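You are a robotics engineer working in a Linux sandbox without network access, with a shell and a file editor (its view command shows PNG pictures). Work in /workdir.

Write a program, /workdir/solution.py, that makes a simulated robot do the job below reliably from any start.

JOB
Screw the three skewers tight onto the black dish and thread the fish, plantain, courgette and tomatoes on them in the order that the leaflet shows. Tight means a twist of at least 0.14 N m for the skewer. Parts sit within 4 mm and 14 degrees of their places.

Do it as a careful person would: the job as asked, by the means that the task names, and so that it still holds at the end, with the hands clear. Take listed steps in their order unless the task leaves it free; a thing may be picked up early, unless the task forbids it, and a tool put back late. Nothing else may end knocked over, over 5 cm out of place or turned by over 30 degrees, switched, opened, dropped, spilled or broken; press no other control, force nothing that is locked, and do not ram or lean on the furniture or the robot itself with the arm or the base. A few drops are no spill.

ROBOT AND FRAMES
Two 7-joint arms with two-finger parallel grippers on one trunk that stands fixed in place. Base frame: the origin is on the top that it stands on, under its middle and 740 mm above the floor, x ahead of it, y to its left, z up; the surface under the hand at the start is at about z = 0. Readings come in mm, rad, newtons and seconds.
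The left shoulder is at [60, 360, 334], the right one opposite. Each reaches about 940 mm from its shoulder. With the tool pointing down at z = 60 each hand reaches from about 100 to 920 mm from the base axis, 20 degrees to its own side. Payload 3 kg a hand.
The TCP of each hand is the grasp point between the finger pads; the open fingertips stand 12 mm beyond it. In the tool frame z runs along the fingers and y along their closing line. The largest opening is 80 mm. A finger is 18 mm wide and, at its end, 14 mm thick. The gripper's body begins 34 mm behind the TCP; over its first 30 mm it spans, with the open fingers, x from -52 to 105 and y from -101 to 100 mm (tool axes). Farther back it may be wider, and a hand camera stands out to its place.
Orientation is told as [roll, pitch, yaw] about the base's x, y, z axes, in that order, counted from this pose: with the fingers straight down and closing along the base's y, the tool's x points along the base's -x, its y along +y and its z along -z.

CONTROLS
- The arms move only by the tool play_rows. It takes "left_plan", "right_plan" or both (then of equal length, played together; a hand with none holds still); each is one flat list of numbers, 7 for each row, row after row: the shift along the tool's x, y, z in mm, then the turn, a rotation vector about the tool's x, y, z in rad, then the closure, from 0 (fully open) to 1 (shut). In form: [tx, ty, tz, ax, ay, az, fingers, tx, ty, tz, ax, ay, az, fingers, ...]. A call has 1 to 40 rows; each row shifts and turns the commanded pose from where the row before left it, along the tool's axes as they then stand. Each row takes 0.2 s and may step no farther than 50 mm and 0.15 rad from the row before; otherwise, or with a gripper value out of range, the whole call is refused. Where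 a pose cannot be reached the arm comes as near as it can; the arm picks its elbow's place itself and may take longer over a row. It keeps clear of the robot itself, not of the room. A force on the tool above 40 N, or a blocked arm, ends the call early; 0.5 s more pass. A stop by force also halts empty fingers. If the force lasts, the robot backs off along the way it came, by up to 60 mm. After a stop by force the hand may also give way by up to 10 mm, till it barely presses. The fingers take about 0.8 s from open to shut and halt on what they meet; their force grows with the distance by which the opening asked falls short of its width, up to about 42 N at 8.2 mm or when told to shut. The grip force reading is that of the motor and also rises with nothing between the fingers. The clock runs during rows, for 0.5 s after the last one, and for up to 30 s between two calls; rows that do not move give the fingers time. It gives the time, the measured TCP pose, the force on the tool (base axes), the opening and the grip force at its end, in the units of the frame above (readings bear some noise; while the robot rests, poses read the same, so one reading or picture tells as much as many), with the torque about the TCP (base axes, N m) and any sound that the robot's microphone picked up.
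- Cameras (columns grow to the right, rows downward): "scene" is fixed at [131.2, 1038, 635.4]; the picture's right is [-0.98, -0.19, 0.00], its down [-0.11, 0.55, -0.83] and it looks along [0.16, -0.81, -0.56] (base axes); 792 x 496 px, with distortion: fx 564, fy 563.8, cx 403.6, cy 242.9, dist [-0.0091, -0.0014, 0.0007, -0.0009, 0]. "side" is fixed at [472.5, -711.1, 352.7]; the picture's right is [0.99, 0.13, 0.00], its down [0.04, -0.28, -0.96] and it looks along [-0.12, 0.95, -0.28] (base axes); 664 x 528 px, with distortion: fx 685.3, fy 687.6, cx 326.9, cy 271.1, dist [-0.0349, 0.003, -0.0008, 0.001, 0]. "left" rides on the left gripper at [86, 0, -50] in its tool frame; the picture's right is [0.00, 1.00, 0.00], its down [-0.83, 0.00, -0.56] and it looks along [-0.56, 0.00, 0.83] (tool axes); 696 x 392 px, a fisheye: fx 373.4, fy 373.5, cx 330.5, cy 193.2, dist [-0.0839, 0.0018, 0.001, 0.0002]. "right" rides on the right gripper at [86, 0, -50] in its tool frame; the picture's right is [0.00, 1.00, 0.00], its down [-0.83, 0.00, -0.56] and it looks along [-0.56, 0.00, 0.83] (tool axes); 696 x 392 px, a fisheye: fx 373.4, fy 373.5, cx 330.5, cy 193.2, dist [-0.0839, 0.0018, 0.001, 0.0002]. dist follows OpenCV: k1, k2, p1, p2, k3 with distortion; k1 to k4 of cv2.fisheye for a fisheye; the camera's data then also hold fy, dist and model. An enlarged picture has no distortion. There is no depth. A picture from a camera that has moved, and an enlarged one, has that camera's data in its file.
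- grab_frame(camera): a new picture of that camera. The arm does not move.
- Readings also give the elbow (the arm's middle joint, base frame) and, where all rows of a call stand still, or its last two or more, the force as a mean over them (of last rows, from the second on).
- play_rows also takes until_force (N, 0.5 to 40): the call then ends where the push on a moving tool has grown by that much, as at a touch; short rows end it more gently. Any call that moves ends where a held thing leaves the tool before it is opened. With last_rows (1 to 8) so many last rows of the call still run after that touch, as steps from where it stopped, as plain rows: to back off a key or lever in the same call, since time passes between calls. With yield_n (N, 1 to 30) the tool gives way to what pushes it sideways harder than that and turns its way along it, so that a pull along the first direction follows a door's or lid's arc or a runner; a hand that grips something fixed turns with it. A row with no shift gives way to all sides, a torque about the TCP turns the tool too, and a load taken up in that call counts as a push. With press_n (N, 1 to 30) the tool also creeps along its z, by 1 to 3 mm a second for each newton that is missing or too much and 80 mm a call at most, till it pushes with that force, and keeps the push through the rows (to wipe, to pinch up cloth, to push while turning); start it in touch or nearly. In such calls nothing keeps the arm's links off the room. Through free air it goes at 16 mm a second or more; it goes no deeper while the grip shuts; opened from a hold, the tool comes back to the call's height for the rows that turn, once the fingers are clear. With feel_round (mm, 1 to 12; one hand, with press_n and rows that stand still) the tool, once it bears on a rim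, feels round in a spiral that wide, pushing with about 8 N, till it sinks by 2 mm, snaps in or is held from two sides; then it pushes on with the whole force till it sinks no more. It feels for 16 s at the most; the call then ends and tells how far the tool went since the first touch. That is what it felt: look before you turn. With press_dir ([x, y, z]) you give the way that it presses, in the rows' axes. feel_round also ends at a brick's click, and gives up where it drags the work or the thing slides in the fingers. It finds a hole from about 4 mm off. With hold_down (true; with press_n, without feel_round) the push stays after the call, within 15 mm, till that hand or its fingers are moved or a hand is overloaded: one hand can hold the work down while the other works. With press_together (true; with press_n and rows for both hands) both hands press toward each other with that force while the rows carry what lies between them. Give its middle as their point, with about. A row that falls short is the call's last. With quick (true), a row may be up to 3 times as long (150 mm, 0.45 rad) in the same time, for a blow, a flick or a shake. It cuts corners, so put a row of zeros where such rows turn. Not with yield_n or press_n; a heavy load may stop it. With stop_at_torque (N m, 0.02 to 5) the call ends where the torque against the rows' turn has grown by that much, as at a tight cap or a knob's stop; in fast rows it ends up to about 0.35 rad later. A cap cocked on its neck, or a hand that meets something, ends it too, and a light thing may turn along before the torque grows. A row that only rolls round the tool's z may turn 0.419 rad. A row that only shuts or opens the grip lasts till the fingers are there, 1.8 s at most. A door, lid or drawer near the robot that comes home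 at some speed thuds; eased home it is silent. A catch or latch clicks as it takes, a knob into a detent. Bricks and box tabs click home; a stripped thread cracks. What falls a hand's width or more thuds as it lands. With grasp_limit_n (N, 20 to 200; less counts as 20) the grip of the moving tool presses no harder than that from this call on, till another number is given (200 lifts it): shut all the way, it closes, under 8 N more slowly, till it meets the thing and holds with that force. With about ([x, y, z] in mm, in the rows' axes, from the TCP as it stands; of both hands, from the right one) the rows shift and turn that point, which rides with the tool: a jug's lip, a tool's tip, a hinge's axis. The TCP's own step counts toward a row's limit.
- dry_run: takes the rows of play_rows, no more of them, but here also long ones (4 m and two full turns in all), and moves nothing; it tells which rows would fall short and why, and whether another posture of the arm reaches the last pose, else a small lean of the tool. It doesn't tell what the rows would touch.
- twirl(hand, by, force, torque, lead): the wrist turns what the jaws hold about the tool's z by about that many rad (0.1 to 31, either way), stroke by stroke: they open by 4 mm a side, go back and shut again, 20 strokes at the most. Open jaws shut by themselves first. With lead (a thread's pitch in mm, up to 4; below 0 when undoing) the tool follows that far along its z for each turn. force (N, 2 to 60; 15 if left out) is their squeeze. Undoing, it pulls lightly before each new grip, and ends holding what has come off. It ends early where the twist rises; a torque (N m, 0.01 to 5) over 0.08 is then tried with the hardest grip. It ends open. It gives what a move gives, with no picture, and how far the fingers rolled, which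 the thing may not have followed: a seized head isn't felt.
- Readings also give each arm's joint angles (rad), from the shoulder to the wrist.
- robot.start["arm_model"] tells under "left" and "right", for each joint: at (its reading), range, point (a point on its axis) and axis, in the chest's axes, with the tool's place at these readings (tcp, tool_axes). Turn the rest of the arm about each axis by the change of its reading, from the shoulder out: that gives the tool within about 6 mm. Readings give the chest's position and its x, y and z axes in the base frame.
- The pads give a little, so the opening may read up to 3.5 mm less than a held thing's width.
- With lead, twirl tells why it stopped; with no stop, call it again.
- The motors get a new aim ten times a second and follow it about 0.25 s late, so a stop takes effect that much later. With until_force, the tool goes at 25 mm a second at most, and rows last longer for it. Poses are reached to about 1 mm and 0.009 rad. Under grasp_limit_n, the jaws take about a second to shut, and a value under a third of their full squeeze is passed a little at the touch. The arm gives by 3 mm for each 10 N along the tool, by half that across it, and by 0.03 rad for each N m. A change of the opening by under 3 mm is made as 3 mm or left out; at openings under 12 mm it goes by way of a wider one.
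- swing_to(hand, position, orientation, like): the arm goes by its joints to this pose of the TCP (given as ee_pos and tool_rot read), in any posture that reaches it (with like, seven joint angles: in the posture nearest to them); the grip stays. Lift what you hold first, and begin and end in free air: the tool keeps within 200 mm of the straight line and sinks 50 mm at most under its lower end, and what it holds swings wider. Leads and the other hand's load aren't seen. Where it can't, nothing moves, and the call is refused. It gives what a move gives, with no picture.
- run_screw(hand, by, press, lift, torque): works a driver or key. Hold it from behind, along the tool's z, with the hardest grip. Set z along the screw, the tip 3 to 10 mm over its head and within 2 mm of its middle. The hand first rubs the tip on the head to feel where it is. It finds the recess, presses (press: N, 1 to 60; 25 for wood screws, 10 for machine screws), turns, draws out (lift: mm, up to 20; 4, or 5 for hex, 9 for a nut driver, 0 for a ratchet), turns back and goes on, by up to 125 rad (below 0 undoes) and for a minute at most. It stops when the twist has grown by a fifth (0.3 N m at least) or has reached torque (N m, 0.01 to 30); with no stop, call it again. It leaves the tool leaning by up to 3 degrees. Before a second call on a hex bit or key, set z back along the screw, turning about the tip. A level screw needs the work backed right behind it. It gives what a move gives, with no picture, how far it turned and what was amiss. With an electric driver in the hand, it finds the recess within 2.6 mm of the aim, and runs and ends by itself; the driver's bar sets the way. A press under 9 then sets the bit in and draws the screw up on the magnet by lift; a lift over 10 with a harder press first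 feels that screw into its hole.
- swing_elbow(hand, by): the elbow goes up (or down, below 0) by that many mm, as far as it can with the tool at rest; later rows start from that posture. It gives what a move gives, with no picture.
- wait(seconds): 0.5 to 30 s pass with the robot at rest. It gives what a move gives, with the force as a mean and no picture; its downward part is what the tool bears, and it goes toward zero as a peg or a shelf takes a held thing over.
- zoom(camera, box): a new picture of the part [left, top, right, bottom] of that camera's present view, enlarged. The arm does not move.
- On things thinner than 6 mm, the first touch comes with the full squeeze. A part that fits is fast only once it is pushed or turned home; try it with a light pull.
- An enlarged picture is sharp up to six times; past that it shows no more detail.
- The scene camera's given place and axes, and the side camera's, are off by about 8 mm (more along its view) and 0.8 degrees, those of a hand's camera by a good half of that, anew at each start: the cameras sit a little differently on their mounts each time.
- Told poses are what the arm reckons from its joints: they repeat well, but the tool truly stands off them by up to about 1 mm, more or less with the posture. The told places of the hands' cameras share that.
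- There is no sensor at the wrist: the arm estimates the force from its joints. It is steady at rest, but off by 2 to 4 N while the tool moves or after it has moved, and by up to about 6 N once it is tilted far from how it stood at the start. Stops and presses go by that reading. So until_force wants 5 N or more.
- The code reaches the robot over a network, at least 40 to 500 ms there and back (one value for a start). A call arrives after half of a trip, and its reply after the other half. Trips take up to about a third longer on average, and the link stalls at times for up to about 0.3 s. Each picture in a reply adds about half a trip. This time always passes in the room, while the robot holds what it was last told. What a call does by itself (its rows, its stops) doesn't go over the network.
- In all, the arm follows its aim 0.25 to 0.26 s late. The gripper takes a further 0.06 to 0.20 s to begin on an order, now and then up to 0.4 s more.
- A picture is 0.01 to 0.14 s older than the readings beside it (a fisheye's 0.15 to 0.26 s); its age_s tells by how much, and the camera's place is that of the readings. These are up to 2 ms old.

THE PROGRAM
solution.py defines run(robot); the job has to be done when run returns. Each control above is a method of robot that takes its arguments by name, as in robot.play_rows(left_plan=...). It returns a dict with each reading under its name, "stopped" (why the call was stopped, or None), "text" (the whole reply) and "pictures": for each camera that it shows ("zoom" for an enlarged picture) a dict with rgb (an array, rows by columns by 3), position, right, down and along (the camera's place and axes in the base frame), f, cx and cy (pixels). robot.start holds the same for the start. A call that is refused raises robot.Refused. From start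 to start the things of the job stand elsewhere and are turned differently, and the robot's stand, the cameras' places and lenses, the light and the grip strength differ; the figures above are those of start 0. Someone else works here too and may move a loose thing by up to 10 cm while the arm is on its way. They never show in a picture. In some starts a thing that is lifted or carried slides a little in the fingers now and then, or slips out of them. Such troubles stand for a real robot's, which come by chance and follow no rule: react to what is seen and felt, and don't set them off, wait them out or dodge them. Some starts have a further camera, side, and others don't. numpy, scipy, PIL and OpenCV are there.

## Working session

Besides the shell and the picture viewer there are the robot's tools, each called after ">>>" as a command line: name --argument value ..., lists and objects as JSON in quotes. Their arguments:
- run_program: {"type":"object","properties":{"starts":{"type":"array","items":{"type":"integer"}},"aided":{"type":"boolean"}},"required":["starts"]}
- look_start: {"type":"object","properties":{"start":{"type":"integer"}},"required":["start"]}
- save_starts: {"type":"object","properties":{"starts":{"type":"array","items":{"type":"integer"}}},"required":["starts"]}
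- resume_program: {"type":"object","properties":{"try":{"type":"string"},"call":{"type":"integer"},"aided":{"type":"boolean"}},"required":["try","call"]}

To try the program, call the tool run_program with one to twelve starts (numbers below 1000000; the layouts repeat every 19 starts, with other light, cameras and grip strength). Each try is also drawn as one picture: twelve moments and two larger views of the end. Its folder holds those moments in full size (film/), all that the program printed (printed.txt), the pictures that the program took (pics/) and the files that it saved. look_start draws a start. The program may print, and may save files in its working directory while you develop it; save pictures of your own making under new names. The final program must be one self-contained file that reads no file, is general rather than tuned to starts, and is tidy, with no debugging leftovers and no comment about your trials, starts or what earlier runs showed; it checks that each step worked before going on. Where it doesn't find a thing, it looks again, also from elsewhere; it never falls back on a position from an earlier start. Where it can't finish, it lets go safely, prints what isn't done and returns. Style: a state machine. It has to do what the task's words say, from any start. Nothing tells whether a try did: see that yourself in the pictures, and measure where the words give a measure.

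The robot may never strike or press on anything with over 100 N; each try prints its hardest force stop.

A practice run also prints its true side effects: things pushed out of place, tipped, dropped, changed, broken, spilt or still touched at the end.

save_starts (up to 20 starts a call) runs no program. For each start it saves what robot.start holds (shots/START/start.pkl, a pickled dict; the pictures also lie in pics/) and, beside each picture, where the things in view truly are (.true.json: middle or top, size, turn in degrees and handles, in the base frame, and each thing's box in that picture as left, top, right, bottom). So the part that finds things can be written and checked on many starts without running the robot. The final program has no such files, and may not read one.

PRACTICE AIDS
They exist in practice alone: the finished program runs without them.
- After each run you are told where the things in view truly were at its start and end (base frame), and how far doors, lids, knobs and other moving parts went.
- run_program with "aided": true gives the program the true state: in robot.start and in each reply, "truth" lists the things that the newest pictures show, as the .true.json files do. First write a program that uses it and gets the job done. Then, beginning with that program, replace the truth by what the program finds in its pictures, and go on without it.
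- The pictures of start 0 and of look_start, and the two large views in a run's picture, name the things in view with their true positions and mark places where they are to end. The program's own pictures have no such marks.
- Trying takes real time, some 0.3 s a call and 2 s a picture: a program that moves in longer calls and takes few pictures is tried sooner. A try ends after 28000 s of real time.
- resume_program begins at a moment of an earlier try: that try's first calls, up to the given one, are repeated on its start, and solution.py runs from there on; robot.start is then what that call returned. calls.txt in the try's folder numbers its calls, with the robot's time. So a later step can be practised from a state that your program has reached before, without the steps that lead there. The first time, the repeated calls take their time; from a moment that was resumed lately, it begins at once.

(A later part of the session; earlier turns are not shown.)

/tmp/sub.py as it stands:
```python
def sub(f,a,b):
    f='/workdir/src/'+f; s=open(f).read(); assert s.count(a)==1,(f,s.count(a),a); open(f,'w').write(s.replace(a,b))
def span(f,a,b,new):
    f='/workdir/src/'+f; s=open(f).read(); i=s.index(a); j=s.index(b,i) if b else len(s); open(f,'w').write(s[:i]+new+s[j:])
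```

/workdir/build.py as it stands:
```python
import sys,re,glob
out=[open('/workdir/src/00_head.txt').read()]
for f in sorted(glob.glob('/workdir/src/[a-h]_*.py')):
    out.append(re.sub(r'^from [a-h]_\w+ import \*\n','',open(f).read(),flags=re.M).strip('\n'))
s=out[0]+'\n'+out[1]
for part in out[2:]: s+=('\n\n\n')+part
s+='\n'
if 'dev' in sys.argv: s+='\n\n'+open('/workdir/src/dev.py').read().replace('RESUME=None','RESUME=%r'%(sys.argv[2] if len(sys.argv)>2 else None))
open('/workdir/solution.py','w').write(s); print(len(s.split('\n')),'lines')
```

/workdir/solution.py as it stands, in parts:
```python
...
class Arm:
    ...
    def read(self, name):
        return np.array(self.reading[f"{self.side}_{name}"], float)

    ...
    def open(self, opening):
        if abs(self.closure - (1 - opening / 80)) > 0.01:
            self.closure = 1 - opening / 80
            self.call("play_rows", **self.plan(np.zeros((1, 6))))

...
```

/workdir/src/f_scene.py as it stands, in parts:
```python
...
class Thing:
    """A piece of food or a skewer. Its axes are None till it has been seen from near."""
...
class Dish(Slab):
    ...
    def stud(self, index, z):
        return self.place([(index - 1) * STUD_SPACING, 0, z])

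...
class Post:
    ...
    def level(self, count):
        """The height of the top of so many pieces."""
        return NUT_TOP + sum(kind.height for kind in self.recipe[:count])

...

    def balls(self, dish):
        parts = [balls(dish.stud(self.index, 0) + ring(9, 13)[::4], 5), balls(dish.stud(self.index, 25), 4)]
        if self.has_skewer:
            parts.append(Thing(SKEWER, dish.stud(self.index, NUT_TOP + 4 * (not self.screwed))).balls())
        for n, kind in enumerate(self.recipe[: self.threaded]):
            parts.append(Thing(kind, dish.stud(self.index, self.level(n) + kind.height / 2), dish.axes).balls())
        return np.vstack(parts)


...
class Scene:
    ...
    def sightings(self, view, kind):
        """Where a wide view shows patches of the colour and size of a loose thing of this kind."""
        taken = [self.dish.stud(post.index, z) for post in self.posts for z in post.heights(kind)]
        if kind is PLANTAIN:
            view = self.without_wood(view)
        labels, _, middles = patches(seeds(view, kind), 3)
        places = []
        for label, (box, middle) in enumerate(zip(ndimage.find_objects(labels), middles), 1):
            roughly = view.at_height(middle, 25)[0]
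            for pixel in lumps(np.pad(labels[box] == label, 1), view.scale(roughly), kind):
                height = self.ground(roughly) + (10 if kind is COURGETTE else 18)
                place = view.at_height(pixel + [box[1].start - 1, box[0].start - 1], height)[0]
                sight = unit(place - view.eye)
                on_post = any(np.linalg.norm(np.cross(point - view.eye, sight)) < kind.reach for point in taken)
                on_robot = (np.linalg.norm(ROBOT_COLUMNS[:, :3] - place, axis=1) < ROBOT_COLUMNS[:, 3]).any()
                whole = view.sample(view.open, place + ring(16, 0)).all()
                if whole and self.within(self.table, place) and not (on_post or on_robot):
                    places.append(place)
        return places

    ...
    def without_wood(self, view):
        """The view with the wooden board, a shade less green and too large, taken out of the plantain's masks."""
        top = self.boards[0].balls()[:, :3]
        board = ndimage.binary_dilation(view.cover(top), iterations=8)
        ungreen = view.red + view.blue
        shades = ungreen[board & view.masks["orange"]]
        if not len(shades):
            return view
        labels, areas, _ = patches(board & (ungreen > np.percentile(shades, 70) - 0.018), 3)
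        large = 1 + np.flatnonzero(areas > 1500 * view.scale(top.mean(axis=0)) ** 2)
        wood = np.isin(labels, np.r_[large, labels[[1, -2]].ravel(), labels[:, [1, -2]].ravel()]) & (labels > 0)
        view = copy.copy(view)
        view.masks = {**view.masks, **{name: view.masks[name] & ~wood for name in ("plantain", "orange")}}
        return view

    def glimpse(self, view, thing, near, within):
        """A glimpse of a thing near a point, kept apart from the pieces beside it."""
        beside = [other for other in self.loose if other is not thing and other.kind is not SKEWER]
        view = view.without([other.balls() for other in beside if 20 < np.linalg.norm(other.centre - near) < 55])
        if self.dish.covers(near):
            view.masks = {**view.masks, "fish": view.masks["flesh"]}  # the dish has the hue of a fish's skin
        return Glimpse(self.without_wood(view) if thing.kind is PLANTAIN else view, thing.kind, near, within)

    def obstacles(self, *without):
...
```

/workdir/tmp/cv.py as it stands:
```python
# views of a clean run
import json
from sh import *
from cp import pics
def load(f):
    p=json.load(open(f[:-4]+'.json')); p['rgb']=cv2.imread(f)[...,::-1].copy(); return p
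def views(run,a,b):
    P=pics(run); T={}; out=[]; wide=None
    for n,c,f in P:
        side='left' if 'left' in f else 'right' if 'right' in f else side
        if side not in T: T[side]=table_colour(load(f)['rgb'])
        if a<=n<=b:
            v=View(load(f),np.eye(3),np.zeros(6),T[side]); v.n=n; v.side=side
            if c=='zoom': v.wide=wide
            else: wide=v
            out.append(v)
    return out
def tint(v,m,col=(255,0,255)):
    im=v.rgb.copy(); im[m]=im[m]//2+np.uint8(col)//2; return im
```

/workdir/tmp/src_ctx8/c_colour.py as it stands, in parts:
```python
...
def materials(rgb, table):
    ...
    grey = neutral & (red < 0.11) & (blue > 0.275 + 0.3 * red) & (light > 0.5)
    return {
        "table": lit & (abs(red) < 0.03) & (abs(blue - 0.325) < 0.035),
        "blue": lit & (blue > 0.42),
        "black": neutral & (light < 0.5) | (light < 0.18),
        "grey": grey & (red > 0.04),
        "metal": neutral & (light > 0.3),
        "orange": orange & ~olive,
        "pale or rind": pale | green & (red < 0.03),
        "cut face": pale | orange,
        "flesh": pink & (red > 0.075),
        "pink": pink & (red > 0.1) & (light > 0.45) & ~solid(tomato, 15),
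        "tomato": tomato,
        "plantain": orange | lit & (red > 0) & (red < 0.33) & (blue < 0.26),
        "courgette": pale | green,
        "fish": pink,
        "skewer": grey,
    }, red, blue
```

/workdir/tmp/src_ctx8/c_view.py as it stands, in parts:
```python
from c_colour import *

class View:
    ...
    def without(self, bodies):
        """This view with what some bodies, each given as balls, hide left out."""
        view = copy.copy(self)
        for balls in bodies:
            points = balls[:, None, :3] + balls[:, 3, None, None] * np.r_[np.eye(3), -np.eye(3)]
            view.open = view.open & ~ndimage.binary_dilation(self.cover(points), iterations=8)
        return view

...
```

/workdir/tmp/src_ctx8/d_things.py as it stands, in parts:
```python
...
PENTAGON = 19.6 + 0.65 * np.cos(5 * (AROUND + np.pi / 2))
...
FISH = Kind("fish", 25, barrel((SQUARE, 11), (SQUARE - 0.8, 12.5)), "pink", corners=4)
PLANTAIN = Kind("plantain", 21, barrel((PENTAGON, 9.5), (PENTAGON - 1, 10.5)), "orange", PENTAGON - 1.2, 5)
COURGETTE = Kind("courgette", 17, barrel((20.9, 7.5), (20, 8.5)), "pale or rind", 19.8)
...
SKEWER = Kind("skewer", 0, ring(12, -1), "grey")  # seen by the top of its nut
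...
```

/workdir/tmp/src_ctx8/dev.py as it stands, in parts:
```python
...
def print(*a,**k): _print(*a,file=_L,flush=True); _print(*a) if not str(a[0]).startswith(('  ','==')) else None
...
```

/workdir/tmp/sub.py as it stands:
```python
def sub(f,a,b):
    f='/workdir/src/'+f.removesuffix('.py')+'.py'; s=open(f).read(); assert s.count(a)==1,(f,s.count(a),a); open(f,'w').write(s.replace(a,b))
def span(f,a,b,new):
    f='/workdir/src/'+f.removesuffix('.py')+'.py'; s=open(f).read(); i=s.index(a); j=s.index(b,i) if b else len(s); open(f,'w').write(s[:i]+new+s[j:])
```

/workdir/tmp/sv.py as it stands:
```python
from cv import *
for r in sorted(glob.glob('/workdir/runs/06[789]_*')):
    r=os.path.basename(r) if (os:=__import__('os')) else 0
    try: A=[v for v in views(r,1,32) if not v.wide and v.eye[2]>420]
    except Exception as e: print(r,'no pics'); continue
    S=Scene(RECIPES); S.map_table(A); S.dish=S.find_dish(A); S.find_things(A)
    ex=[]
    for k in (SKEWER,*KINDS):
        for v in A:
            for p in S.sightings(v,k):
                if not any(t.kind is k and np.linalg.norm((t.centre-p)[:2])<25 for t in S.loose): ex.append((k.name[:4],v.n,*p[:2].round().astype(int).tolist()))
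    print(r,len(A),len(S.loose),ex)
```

View /workdir/tmp/a.png

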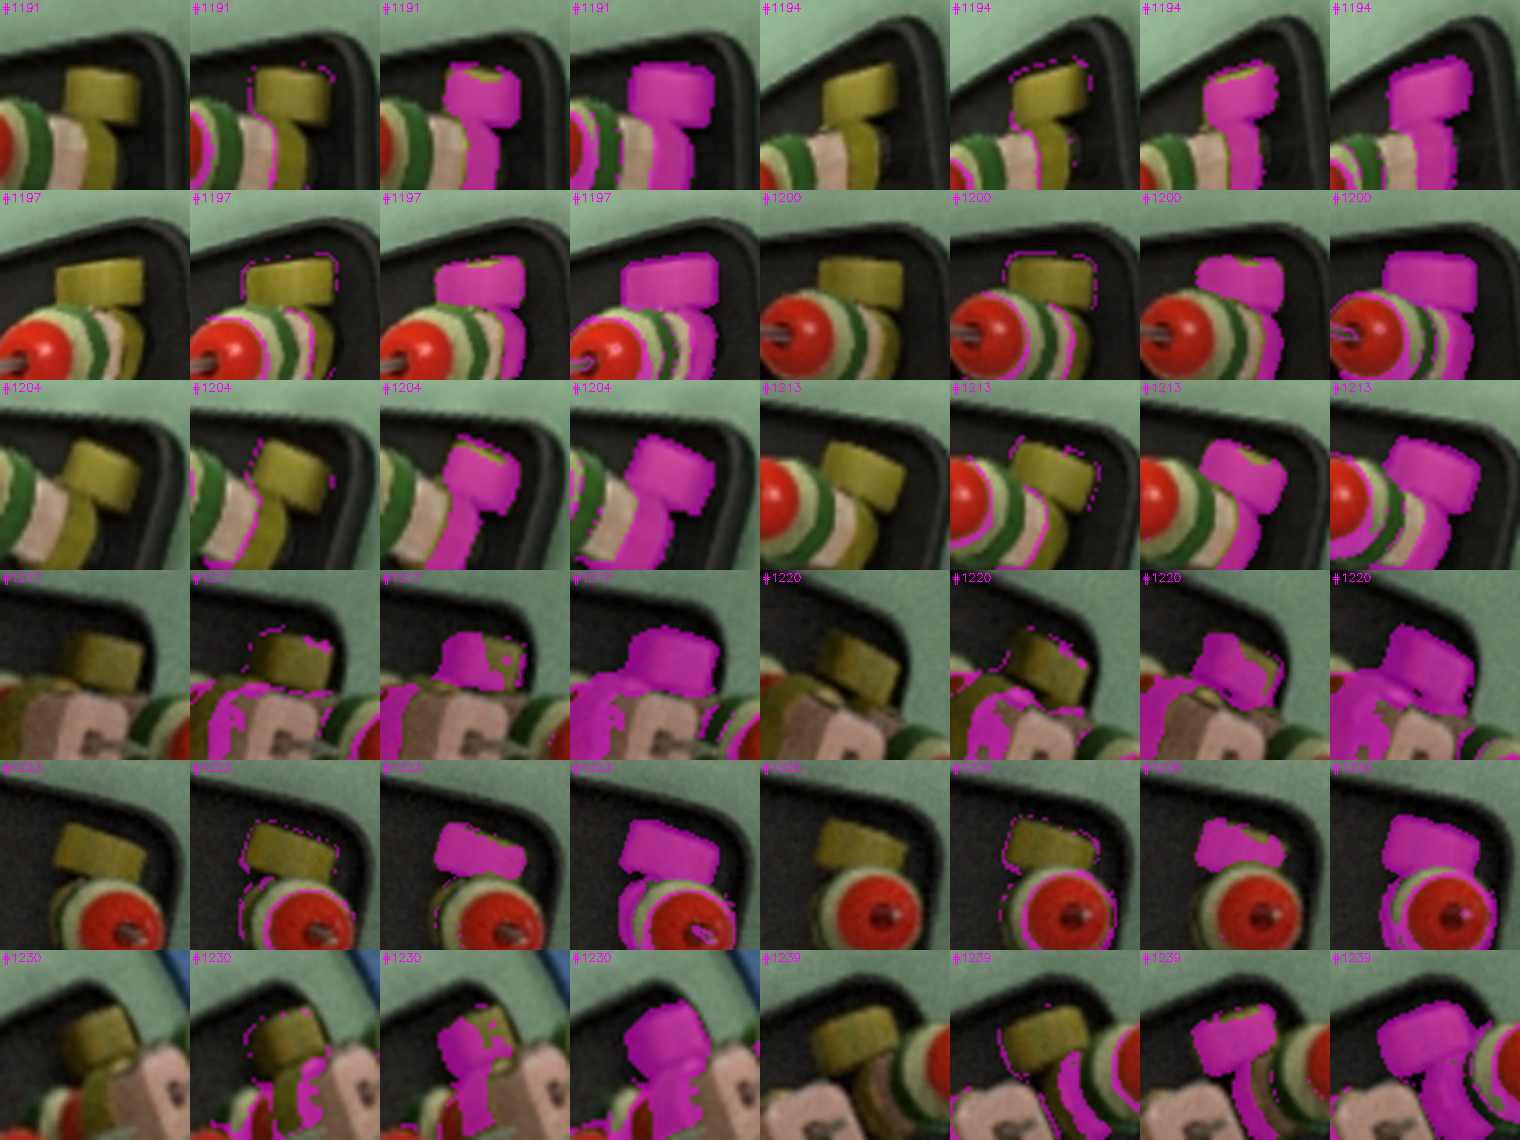

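```bash
cd /workdir/tmp; export OMP_NUM_THREADS=1; (timeout 280 python reg.py '07[01]_start1[56][03589]' plantain 6 > o1.txt 2>&1 &) ; timeout 280 python sv.py > p1.txt 2>&1; sleep 5; cat o1.txt | cut -c1-420; cat p1.txt | cut -c1-200
```

```text
070_start153 hit 49 miss 5 false 0 [('miss', 193, 262, 180, 20), ('miss', 429, 224, 368, 18), ('miss', 591, 224, 368, 18), ('miss', 1082, 224, 368, 18), ('miss', 1190, 224, 368, 18)] 
    [(378, 0.94, 1.4), (446, 0.91, 1.2), (916, 0.92, 1.6), (981, 0.9, 0.9), (1243, 0.92, 1.2), (1269, 0.9, 0.7)]
070_start155 hit 99 miss 1 false 0 [('miss', 327, 370, 160, 23)] 
    [(453, 0.89, 1.3), (798, 0.77, 1.6), (1074, 0.92, 2.1), (1276, 0.87, 1.6)]
071_start158 hit 59 miss 0 false 0 [] 
    [(415, 0.89, 1.1), (836, 0.9, 1.0), (995, 0.96, 2.5)]
071_start159 hit 85 miss 1 false 12 [('miss', 499, 454, 202, 11), ('false', 600, 447, -66), ('false', 603, 447, -66), ('false', 603, 473, -229), ('false', 606, 447, -68), ('false', 606, 473, -231)] 
    [(68, 0.79, 0.6), (463, 0.92, 1.0), (526, 0.86, 1.5), (953, 0.93, 1.4), (1377, 0.92, 1.3), (1443, 0.82, 1.1)]
071_start160 hit 42 miss 32 false 0 [('miss', 934, 324, -25, 25), ('miss', 937, 324, -25, 25), ('miss', 940, 324, -25, 25), ('miss', 943, 324, -25, 25), ('miss', 948, 324, -25, 25), ('miss', 957, 324, -25, 25)] 
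    [(418, 0.97, 0.6), (785, 0.87, 1.7), (893, 0.9, 1.2)]
071_start163 hit 60 miss 0 false 0 [] 
    [(361, 0.94, 0.9), (425, 0.63, 2.5), (772, 0.93, 1.5), (788, 0.88, 1.1), (855, 0.86, 1.9), (1031, 0.93, 1.7)]
067_start134 8 15 [('fish', 19, 171, 229), ('plan', 22, 249, 195)]
067_start135 8 15 [('skew', 19, 238, -100), ('skew', 19, 221, -99), ('skew', 28, 226, -109), ('skew', 28, 582, 59)]
067_start136 8 15 [('fish', 12, 716, -386)]
067_start137 8 15 [('skew', 19, 260, -341)]
067_start138 8 15 [('skew', 22, 331, -367)]
067_start139 8 15 [('fish', 12, 237, -218), ('fish', 15, 236, -214)]
068_start140 8 15 []
068_start141 8 15 [('fish', 15, 340, 536)]
068_start142 8 15 [('skew', 19, 231, -273), ('skew', 19, 215, -263), ('skew', 28, 196, -92), ('skew', 28, 214, -265), ('skew', 28, 230, -278), ('skew', 28, 232, -256), ('fish', 12, 660, 620)]
068_start143 8 15 [('cour', 15, 393, -522)]
068_start144 8 15 [('fish', 12, 711, 49)]
068_start145 8 15 [('fish', 25, 322, 418), ('fish', 28, 328, 417)]
068_start146 8 15 []
069_start147 8 15 []
069_start148 8 15 [('skew', 19, 184, -249)]
069_start149 8 15 [('skew', 6, 70, 273), ('plan', 6, 470, -178)]
069_start150 8 15 [('fish', 25, 309, 434), ('cour', 15, 164, -543), ('toma', 6, 184, -182), ('toma', 6, 245, -220), ('toma', 6, 515, -181), ('toma', 9, 519, -187), ('toma', 15, 243, -225)]
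069_start151 8 15 [('plan', 25, 339, 531), ('plan', 28, 339, 528)]
069_start152 8 15 [('fish', 10, 721, 271), ('fish', 13, 718, 82), ('fish', 13, 719, 183), ('fish', 13, 719, 211), ('fish', 23, 729, 79), ('fish', 23, 729, -27)]
```

```bash
cd /workdir/tmp; export OMP_NUM_THREADS=1; cat > ed.py <<'E'
from sub import *
sub('c_colour','''        "pale or rind": pale | green & (red < 0.03),
        "cut face": pale | orange,
''','''        "orange or peel": orange | olive & (red > 0.05),
        "pale or rind": pale | green & (red < 0.03),
        "cut face": pale | orange & ~olive,
''')
sub('d_things','''(PENTAGON - 1, 10.5)), "orange", PENTAGON''','''(PENTAGON - 1, 10.5)), "orange or peel", PENTAGON''')
sub('f_scene','''for name in ("plantain", "orange")}}''','''for name in ("plantain", PLANTAIN.seed)}}''')
sub('f_scene','''(10 if kind is COURGETTE else 18)''','''(11 if kind in (COURGETTE, PLANTAIN) else 18)''')
sub('f_scene','''        beside = [other for other in self.loose if other is not thing and other.kind is not SKEWER]
        view = view.without([other.balls() for other in beside if 20 < np.linalg.norm(other.centre - near) < 55])
''','''        beside = [other for other in self.loose if other is not thing and other.kind is not SKEWER]
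        beside = [other for other in beside if 20 < np.linalg.norm(other.centre - near) < 55]
        posts = [post for post in self.posts if 20 < np.linalg.norm((self.dish.stud(post.index, 0) - near)[:2]) < 55]
        beside += [piece for post in posts for piece in post.pieces(self.dish)]
        view = view.without([other.balls() for other in beside])
''')
sub('f_scene','''        for n, kind in enumerate(self.recipe[: self.threaded]):
            parts.append(Thing(kind, dish.stud(self.index, self.level(n) + kind.height / 2), dish.axes).balls())
        return np.vstack(parts)
''','''        return np.vstack(parts + [piece.balls() for piece in self.pieces(dish)])
''')
sub('f_scene','''    def balls(self, dish):
        parts = [balls(dish.stud''','''    def pieces(self, dish):
        for n, kind in enumerate(self.recipe[: self.threaded]):
            yield Thing(kind, dish.stud(self.index, self.level(n) + kind.height / 2), dish.axes)

    def balls(self, dish):
        parts = [balls(dish.stud''')
E
python ed.py; (timeout 280 python reg.py '07[01]_start1[56][03589]' plantain 6 > o1.txt 2>&1 &) ; timeout 280 python sv.py > p2.txt 2>&1; sleep 15; cat o1.txt | cut -c1-420; diff p1.txt p2.txt | grep '^>' | cut -c1-300
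```

```text
070_start153 hit 54 miss 0 false 0 [] 
    [(378, 0.94, 1.4), (446, 0.91, 1.2), (916, 0.92, 1.6), (981, 0.9, 0.9), (1243, 0.92, 1.2), (1269, 0.9, 0.7)]
070_start155 hit 100 miss 0 false 0 [] 
    [(453, 0.89, 1.3), (798, 0.77, 1.6), (1074, 0.92, 2.1), (1276, 0.87, 1.6)]
071_start158 hit 59 miss 0 false 0 [] 
    [(415, 0.89, 1.1), (836, 0.9, 1.0), (995, 0.96, 2.5)]
071_start159 hit 86 miss 0 false 13 [('false', 600, 447, -67), ('false', 603, 447, -67), ('false', 603, 473, -230), ('false', 606, 447, -67), ('false', 606, 473, -231), ('false', 609, 447, -67)] 
    [(68, 0.79, 0.6), (463, 0.92, 1.0), (526, 0.86, 1.5), (953, 0.93, 1.4), (1377, 0.92, 1.3), (1443, 0.87, 1.2)]
071_start160 hit 74 miss 0 false 0 [] 
    [(418, 0.97, 0.6), (785, 0.87, 1.7), (893, 0.9, 1.2)]
071_start163 hit 60 miss 0 false 0 [] 
    [(361, 0.94, 0.9), (425, 0.74, 2.2), (772, 0.93, 1.5), (788, 0.88, 1.1), (855, 0.86, 1.9), (1031, 0.93, 1.7)]
> 067_start134 8 15 [('fish', 19, 171, 229), ('plan', 19, 251, 208), ('plan', 22, 248, 202)]
> 067_start135 8 15 [('skew', 19, 221, -99), ('skew', 19, 238, -100), ('skew', 28, 226, -109), ('skew', 28, 582, 59)]
> 068_start142 8 15 [('skew', 19, 231, -273), ('skew', 19, 215, -263), ('skew', 28, 196, -92), ('skew', 28, 214, -266), ('skew', 28, 230, -279), ('skew', 28, 231, -256), ('fish', 12, 660, 620)]
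> 068_start143 8 15 [('cour', 15, 393, -520)]
> 069_start149 8 15 [('skew', 6, 70, 273), ('plan', 6, 471, -187)]
> 069_start150 8 15 [('fish', 25, 309, 434), ('cour', 15, 164, -542), ('toma', 6, 184, -182), ('toma', 6, 245, -220), ('toma', 6, 515, -181), ('toma', 9, 519, -187), ('toma', 15, 243, -225)]
> 069_start151 8 15 [('plan', 25, 339, 533), ('plan', 28, 339, 530)]
```

```bash
cd /workdir; python build.py; python -m py_compile solution.py; awk 'length>120{print FILENAME": "FNR}' solution.py; python -m pyflakes solution.py 2>&1 | head; cat > tmp/lint.py <<'E'
import ast,re,collections
s=open('/workdir/solution.py').read(); t=ast.parse(s)
names=[n.name for n in ast.walk(t) if isinstance(n,(ast.FunctionDef,ast.ClassDef))]+[x.id for n in t.body if isinstance(n,ast.Assign) for g in n.targets for x in ast.walk(g) if isinstance(x,ast.Name)]
words=collections.Counter(re.findall(r'\w+',s)); print('unused',[n for n in names if words[n]<2])
E
python tmp/lint.py; cp solution.py tmp/clean_v3.py; rm -rf tmp/src_v3; cp -r src tmp/src_v3
```

```text
2083 lines
python3.13: No module named pyflakes
unused []
```

>>> run_program --starts '[165,166,167,168,169,170]'

```text
start 165: the program ran to its end; ended at 1525 s after 939 calls; force stops 0; side effects: none; picture: runs/072_start165/film.png
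truly, at the start (base frame, mm): skewer dish middle [335.0, 188.0, 15.0], turned -90.0 degrees; plantain slice middle [222.0, 345.0, 11.0], turned -75.0 degrees; fish chunk middle [225.0, 266.0, 13.0], turned 64.0 degrees; courgette slice middle [371.0, -35.0, 21.0], turned 136.0 degrees; cherry tomato middle [524.0, 79.0, 14.0], turned 117.0 degrees; courgette slice middle [361.0, -207.0, 9.0], turned 90.0 degrees; cherry tomato middle [190.0, -21.0, 14.0], turned -114.0 degrees; plantain slice middle [187.0, 417.0, 11.0], turned 112.0 degrees; fish chunk middle [422.0, 353.0, 18.0], turned -168.0 degrees; fish chunk middle [494.0, 502.0, 19.0], turned 7.0 degrees; courgette slice middle [448.0, 285.0, 9.0], turned 139.0 degrees; cherry tomato middle [185.0, -165.0, 14.0], turned 172.0 degrees; plantain slice middle [203.0, 567.0, 11.0], turned 116.0 degrees; skewer middle [280.0, -145.0, 85.0], turned -90.0 degrees; skewer middle [355.0, -145.0, 85.0], turned -90.0 degrees; skewer middle [430.0, -145.0, 85.0], turned -90.0 degrees
truly, at the end (base frame, mm): skewer dish middle [336.0, 190.0, 15.0], turned -90.0 degrees; plantain slice middle [336.0, 202.0, 92.0], turned -14.0 degrees; fish chunk middle [336.0, 203.0, 115.0], turned -91.0 degrees; courgette slice middle [337.0, 202.0, 45.0], turned 164.0 degrees; cherry tomato middle [337.0, 202.0, 67.0], turned 99.0 degrees; courgette slice middle [336.0, 277.0, 91.0], turned 32.0 degrees; cherry tomato middle [336.0, 127.0, 92.0], turned -112.0 degrees; plantain slice middle [336.0, 128.0, 117.0], turned -19.0 degrees; fish chunk middle [336.0, 127.0, 49.0], turned -94.0 degrees; fish chunk middle [335.0, 277.0, 70.0], turned -92.0 degrees; courgette slice middle [336.0, 127.0, 70.0], turned 100.0 degrees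; cherry tomato middle [336.0, 276.0, 113.0], turned 83.0 degrees; plantain slice middle [336.0, 276.0, 47.0], turned 129.0 degrees; skewer middle [336.0, 127.0, 91.0], turned -83.0 degrees; skewer middle [336.0, 277.0, 91.0], turned -78.0 degrees; skewer middle [336.0, 202.0, 91.0], turned -62.0 degrees
pick: stopped in row 4 (left hand): the held thing left the tool; the commanded pose is now the measured one
inspect: the skewer is not on its post

start 166: the program ran to its end; ended at 1276 s after 789 calls; force stops 0; side effects: none; picture: runs/072_start166/film.png
truly, at the start (base frame, mm): skewer dish middle [308.0, -52.0, 15.0], turned -73.0 degrees; plantain slice middle [189.0, 312.0, 11.0], turned 77.0 degrees; fish chunk middle [405.0, 272.0, 25.0], turned 7.0 degrees; courgette slice middle [191.0, -244.0, 9.0], turned 18.0 degrees; cherry tomato middle [353.0, -474.0, 14.0], turned 34.0 degrees; courgette slice middle [192.0, -427.0, 9.0], turned -162.0 degrees; cherry tomato middle [442.0, -6.0, 14.0], turned -52.0 degrees; plantain slice middle [496.0, 224.0, 16.0], turned -91.0 degrees; fish chunk middle [185.0, 137.0, 13.0], turned 109.0 degrees; fish chunk middle [328.0, 358.0, 13.0], turned -37.0 degrees; courgette slice middle [526.0, -19.0, 9.0], turned 120.0 degrees; cherry tomato middle [511.0, -343.0, 14.0], turned 69.0 degrees; plantain slice middle [338.0, 189.0, 23.0], turned 134.0 degrees; skewer middle [280.0, -395.0, 85.0], turned -90.0 degrees; skewer middle [355.0, -395.0, 85.0], turned -90.0 degrees; skewer middle [430.0, -395.0, 85.0], turned -90.0 degrees
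truly, at the end (base frame, mm): skewer dish middle [311.0, -52.0, 15.0], turned -74.0 degrees; plantain slice middle [327.0, -112.0, 117.0], turned 2.0 degrees; fish chunk middle [287.0, 33.0, 70.0], turned -75.0 degrees; courgette slice middle [327.0, -113.0, 70.0], turned 98.0 degrees; cherry tomato middle [287.0, 32.0, 113.0], turned 156.0 degrees; courgette slice middle [287.0, 33.0, 91.0], turned 51.0 degrees; cherry tomato middle [307.0, -39.0, 67.0], turned -38.0 degrees; plantain slice middle [307.0, -40.0, 92.0], turned 71.0 degrees; fish chunk middle [328.0, -112.0, 49.0], turned -68.0 degrees; fish chunk middle [308.0, -40.0, 115.0], turned -76.0 degrees; courgette slice middle [308.0, -40.0, 45.0], turned 121.0 degrees; cherry tomato middle [327.0, -112.0, 92.0], turned 113.0 degrees; plantain slice middle [287.0, 32.0, 47.0], turned 140.0 degrees; skewer middle [328.0, -112.0, 91.0], turned -76.0 degrees; skewer middle [287.0, 32.0, 91.0], turned -29.0 degrees; skewer middle [307.0, -40.0, 91.0], turned -30.0 degrees

start 167: the program ran to its end; ended at 1368 s after 858 calls; force stops 0; side effects: none; picture: runs/072_start167/film.png
truly, at the start (base frame, mm): skewer dish middle [335.0, 88.0, 15.0], turned -90.0 degrees; plantain slice middle [202.0, 454.0, 11.0], turned -113.0 degrees; fish chunk middle [493.0, 295.0, 18.0], turned -176.0 degrees; courgette slice middle [441.0, 162.0, 9.0], turned -154.0 degrees; cherry tomato middle [472.0, 35.0, 14.0], turned -145.0 degrees; courgette slice middle [307.0, -146.0, 21.0], turned 166.0 degrees; cherry tomato middle [206.0, 35.0, 14.0], turned -80.0 degrees; plantain slice middle [212.0, 157.0, 11.0], turned -127.0 degrees; fish chunk middle [236.0, 348.0, 25.0], turned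 33.0 degrees; fish chunk middle [313.0, 331.0, 25.0], turned -26.0 degrees; courgette slice middle [178.0, -232.0, 9.0], turned -117.0 degrees; cherry tomato middle [194.0, -35.0, 14.0], turned 32.0 degrees; plantain slice middle [318.0, 394.0, 23.0], turned 177.0 degrees; skewer middle [305.0, -262.0, 85.0], turned -101.0 degrees; skewer middle [378.0, -277.0, 85.0], turned -101.0 degrees; skewer middle [452.0, -292.0, 85.0], turned -101.0 degrees
truly, at the end (base frame, mm): skewer dish middle [335.0, 88.0, 15.0], turned -90.0 degrees; plantain slice middle [335.0, 26.0, 117.0], turned 52.0 degrees; fish chunk middle [335.0, 25.0, 49.0], turned -91.0 degrees; courgette slice middle [336.0, 99.0, 45.0], turned -1.0 degrees; cherry tomato middle [335.0, 101.0, 67.0], turned 79.0 degrees; courgette slice middle [335.0, 26.0, 70.0], turned 177.0 degrees; cherry tomato middle [335.0, 174.0, 113.0], turned -53.0 degrees; plantain slice middle [336.0, 176.0, 47.0], turned -161.0 degrees; fish chunk middle [335.0, 99.0, 115.0], turned -95.0 degrees; fish chunk middle [336.0, 175.0, 70.0], turned -89.0 degrees; courgette slice middle [336.0, 175.0, 91.0], turned -174.0 degrees; cherry tomato middle [336.0, 25.0, 92.0], turned 49.0 degrees; plantain slice middle [335.0, 100.0, 92.0], turned 121.0 degrees; skewer middle [335.0, 175.0, 91.0], turned -57.0 degrees; skewer middle [335.0, 100.0, 91.0], turned -58.0 degrees; skewer middle [335.0, 25.0, 91.0], turned -63.0 degrees
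carry: the skewer has slipped out of the fingers
inspect: the skewer is not on its post

start 168: the program ran to its end; ended at 1434 s after 782 calls; force stops 0; side effects: none; picture: runs/072_start168/film.png
truly, at the start (base frame, mm): skewer dish middle [377.0, 2.0, 15.0], turned -88.0 degrees; plantain slice middle [329.0, 234.0, 23.0], turned 174.0 degrees; fish chunk middle [481.0, 71.0, 13.0], turned 177.0 degrees; courgette slice middle [516.0, -331.0, 9.0], turned 167.0 degrees; cherry tomato middle [207.0, -205.0, 14.0], turned 111.0 degrees; courgette slice middle [463.0, -433.0, 9.0], turned -108.0 degrees; cherry tomato middle [500.0, -184.0, 14.0], turned -174.0 degrees; plantain slice middle [181.0, 88.0, 11.0], turned -6.0 degrees; fish chunk middle [223.0, 169.0, 25.0], turned 141.0 degrees; fish chunk middle [451.0, 186.0, 13.0], turned -119.0 degrees; courgette slice middle [443.0, -174.0, 21.0], turned -4.0 degrees; cherry tomato middle [352.0, -200.0, 26.0], turned 17.0 degrees; plantain slice middle [439.0, 252.0, 18.0], turned 62.0 degrees; skewer middle [280.0, -345.0, 85.0], turned -90.0 degrees; skewer middle [355.0, -345.0, 85.0], turned -90.0 degrees; skewer middle [430.0, -345.0, 85.0], turned -90.0 degrees
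truly, at the end (base frame, mm): skewer dish middle [376.0, -1.0, 15.0], turned -88.0 degrees; plantain slice middle [377.0, -63.0, 117.0], turned 54.0 degrees; fish chunk middle [378.0, -62.0, 49.0], turned -89.0 degrees; courgette slice middle [374.0, 86.0, 91.0], turned -133.0 degrees; cherry tomato middle [373.0, 86.0, 113.0], turned -130.0 degrees; courgette slice middle [377.0, -63.0, 70.0], turned -28.0 degrees; cherry tomato middle [376.0, 12.0, 67.0], turned -144.0 degrees; plantain slice middle [374.0, 87.0, 47.0], turned -16.0 degrees; fish chunk middle [373.0, 86.0, 70.0], turned -93.0 degrees; fish chunk middle [375.0, 12.0, 115.0], turned -90.0 degrees; courgette slice middle [376.0, 12.0, 45.0], turned 30.0 degrees; cherry tomato middle [377.0, -64.0, 92.0], turned 24.0 degrees; plantain slice middle [376.0, 12.0, 92.0], turned -17.0 degrees; skewer middle [378.0, -63.0, 91.0], turned -134.0 degrees; skewer middle [373.0, 87.0, 91.0], turned 76.0 degrees; skewer middle [376.0, 12.0, 91.0], turned -32.0 degrees

start 169: the program ran to its end; ended at 1397 s after 811 calls; force stops 0; side effects: none; picture: runs/072_start169/film.png
truly, at the start (base frame, mm): skewer dish middle [335.0, -212.0, 15.0], turned -90.0 degrees; plantain slice middle [161.0, 11.0, 23.0], turned -147.0 degrees; fish chunk middle [126.0, 170.0, 25.0], turned 149.0 degrees; courgette slice middle [473.0, -622.0, 9.0], turned 63.0 degrees; cherry tomato middle [177.0, -204.0, 14.0], turned 134.0 degrees; courgette slice middle [400.0, -631.0, 9.0], turned 146.0 degrees; cherry tomato middle [238.0, -244.0, 14.0], turned 176.0 degrees; plantain slice middle [378.0, 96.0, 18.0], turned -88.0 degrees; fish chunk middle [443.0, -97.0, 13.0], turned -110.0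 degrees; fish chunk middle [260.0, 223.0, 19.0], turned 152.0 degrees; courgette slice middle [154.0, -569.0, 16.0], turned 99.0 degrees; cherry tomato middle [516.0, -206.0, 14.0], turned -72.0 degrees; plantain slice middle [439.0, -169.0, 11.0], turned -63.0 degrees; skewer middle [213.0, -538.0, 85.0], turned -89.0 degrees; skewer middle [288.0, -537.0, 85.0], turned -89.0 degrees; skewer middle [363.0, -537.0, 85.0], turned -89.0 degrees
truly, at the end (base frame, mm): skewer dish middle [335.0, -210.0, 15.0], turned -91.0 degrees; plantain slice middle [335.0, -273.0, 117.0], turned 127.0 degrees; fish chunk middle [335.0, -197.0, 115.0], turned -97.0 degrees; courgette slice middle [334.0, -273.0, 70.0], turned -150.0 degrees; cherry tomato middle [335.0, -122.0, 113.0], turned 142.0 degrees; courgette slice middle [335.0, -197.0, 45.0], turned -156.0 degrees; cherry tomato middle [335.0, -273.0, 92.0], turned 171.0 degrees; plantain slice middle [335.0, -197.0, 92.0], turned 125.0 degrees; fish chunk middle [334.0, -272.0, 49.0], turned -92.0 degrees; fish chunk middle [336.0, -122.0, 70.0], turned -93.0 degrees; courgette slice middle [336.0, -121.0, 91.0], turned -129.0 degrees; cherry tomato middle [335.0, -197.0, 67.0], turned -54.0 degrees; plantain slice middle [336.0, -123.0, 47.0], turned 59.0 degrees; skewer middle [335.0, -272.0, 91.0], turned -52.0 degrees; skewer middle [336.0, -122.0, 91.0], turned 8.0 degrees; skewer middle [335.0, -197.0, 91.0], turned -20.0 degrees

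start 170: the program ran to its end; ended at 1870 s after 1201 calls; force stops 12, the hardest at 401 N; side effects: none; picture: runs/072_start170/film.png
truly, at the start (base frame, mm): skewer dish middle [325.0, 82.0, 15.0], turned 2.0 degrees; plantain slice middle [251.0, 294.0, 18.0], turned -81.0 degrees; fish chunk middle [194.0, 347.0, 13.0], turned -104.0 degrees; courgette slice middle [193.0, -63.0, 9.0], turned -37.0 degrees; cherry tomato middle [198.0, -207.0, 14.0], turned 11.0 degrees; courgette slice middle [354.0, -37.0, 21.0], turned 127.0 degrees; cherry tomato middle [592.0, -169.0, 14.0], turned -63.0 degrees; plantain slice middle [306.0, 218.0, 11.0], turned 145.0 degrees; fish chunk middle [268.0, 437.0, 25.0], turned 110.0 degrees; fish chunk middle [493.0, 287.0, 17.0], turned -3.0 degrees; courgette slice middle [413.0, -333.0, 9.0], turned 1.0 degrees; cherry tomato middle [508.0, -306.0, 14.0], turned 58.0 degrees; plantain slice middle [336.0, 501.0, 23.0], turned 102.0 degrees; skewer middle [341.0, -212.0, 85.0], turned -89.0 degrees; skewer middle [416.0, -210.0, 85.0], turned -89.0 degrees; skewer middle [491.0, -209.0, 85.0], turned -89.0 degrees
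truly, at the end (base frame, mm): skewer dish middle [326.0, 82.0, 15.0], turned 0.0 degrees; plantain slice middle [389.0, 82.0, 117.0], turned -73.0 degrees; fish chunk middle [314.0, 82.0, 115.0], turned -2.0 degrees; courgette slice middle [389.0, 83.0, 70.0], turned 1.0 degrees; cherry tomato middle [315.0, 82.0, 67.0], turned -33.0 degrees; courgette slice middle [239.0, 82.0, 91.0], turned 152.0 degrees; cherry tomato middle [653.0, -285.0, 15.0], turned 44.0 degrees; plantain slice middle [239.0, 81.0, 47.0], turned 71.0 degrees; fish chunk middle [388.0, 82.0, 49.0], turned -2.0 degrees; fish chunk middle [239.0, 81.0, 70.0], turned -177.0 degrees; courgette slice middle [314.0, 82.0, 45.0], turned 64.0 degrees; cherry tomato middle [389.0, 83.0, 92.0], turned 106.0 degrees; plantain slice middle [314.0, 82.0, 92.0], turned 70.0 degrees; skewer middle [389.0, 82.0, 91.0], turned -75.0 degrees; skewer middle [239.0, 81.0, 91.0], turned -61.0 degrees; skewer middle [314.0, 82.0, 91.0], turned -61.0 degrees
carry: the tomato has slipped out of the fingers
inspect: the tomato is not on its post
locate: stopped (right hand): the force on the tool passed its limit at 131 N (the readings are from after the stop); the commanded pose is now the measured one
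locate: stopped (right hand): the force on the tool passed its limit at 108 N (the readings are from after the stop); the commanded pose is now the measured one
locate: stopped (right hand): the force on the tool passed its limit at 88 N (the readings are from after the stop); the commanded pose is now the measured one
locate: stopped (right hand): the force on the tool passed its limit at 128 N (the readings are from after the stop); the commanded pose is now the measured one
locate: stopped (right hand): the force on the tool passed its limit at 103 N (the readings are from after the stop); the commanded pose is now the measured one
locate: stopped (right hand): the force on the tool passed its limit at 398 N (the readings are from after the stop); the commanded pose is now the measured one
locate: stopped (right hand): the force on the tool passed its limit at 247 N (the readings are from after the stop); the commanded pose is now the measured one
locate: stopped (right hand): the force on the tool passed its limit at 96 N (the readings are from after the stop); the commanded pose is now the measured one
locate: stopped (right hand): the force on the tool passed its limit at 401 N (the readings are from after the stop); the commanded pose is now the measured one
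locate: stopped (right hand): the force on the tool passed its limit at 148 N (the readings are from after the stop); the commanded pose is now the measured one
locate: stopped (right hand): the force on the tool passed its limit at 123 N (the readings are from after the stop); the commanded pose is now the measured one
locate: stopped (right hand): the force on the tool passed its limit at 111 N (the readings are from after the stop); the commanded pose is now the measured one
Not done: skewer 1 lacks tomato.
```

View /workdir/runs/072_start170/film.png

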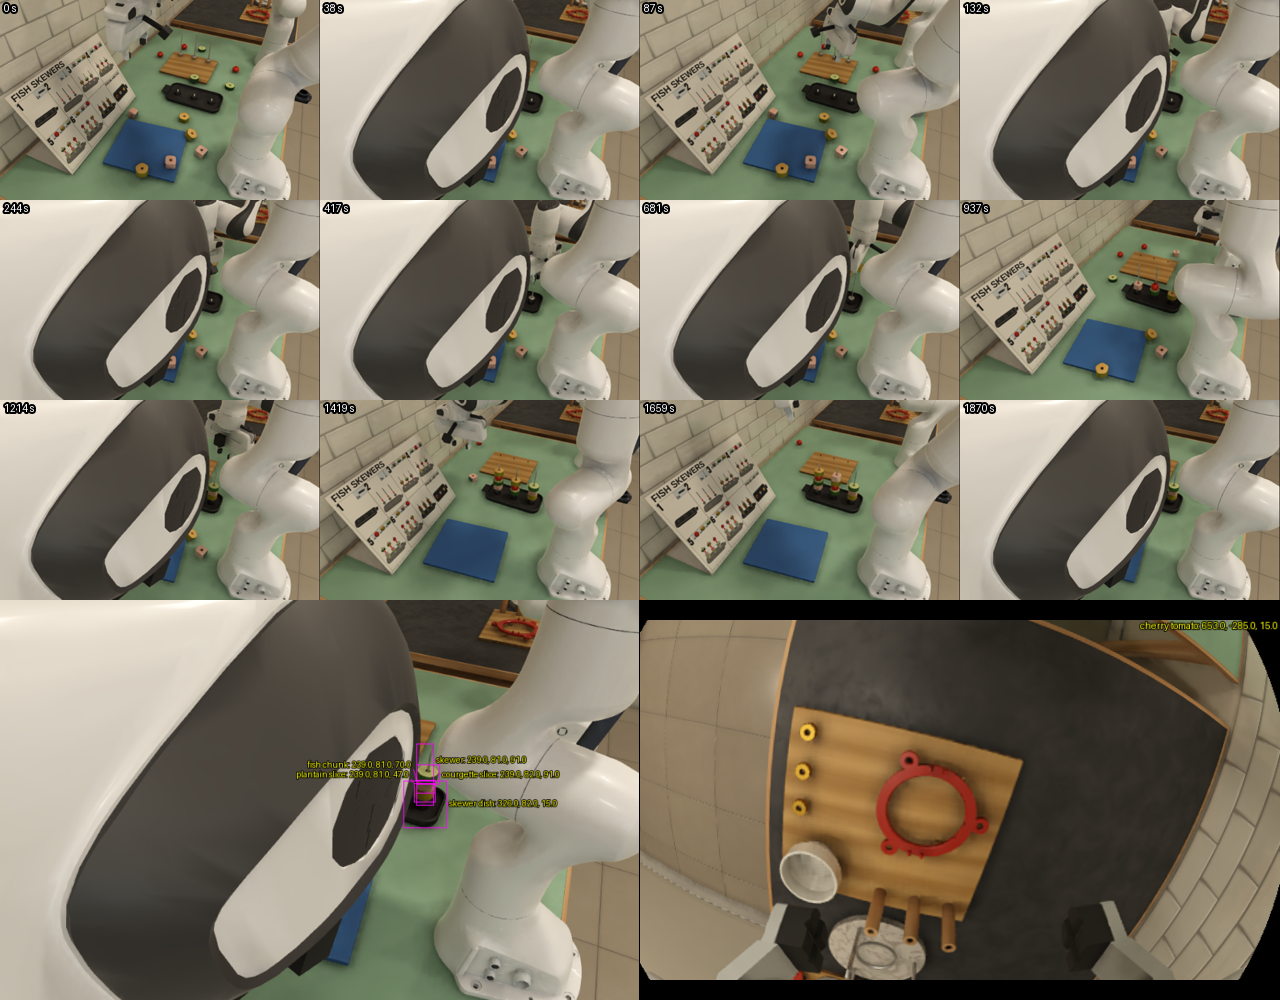

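```bash
cd /workdir/runs/072_start170; ls; ls film; wc -l calls.txt; grep -n -i "stop\|limit" calls.txt | cut -c1-260 | head -30; sed -n 1,5p calls.txt | cut -c1-250
```

```text
calls.txt
film
film.png
pics
printed.txt
solution.py
00_0s.png
01_38s.png
02_87s.png
03_132s.png
04_244s.png
05_417s.png
06_681s.png
07_937s.png
08_1214s.png
09_1419s.png
10_1659s.png
11_1870s.png
1201 calls.txt
1 1.0 s play_rows
2 2.8 s play_rows
3 6.7 s swing_to
4 8.5 s swing_to
5 9.6 s wait
```

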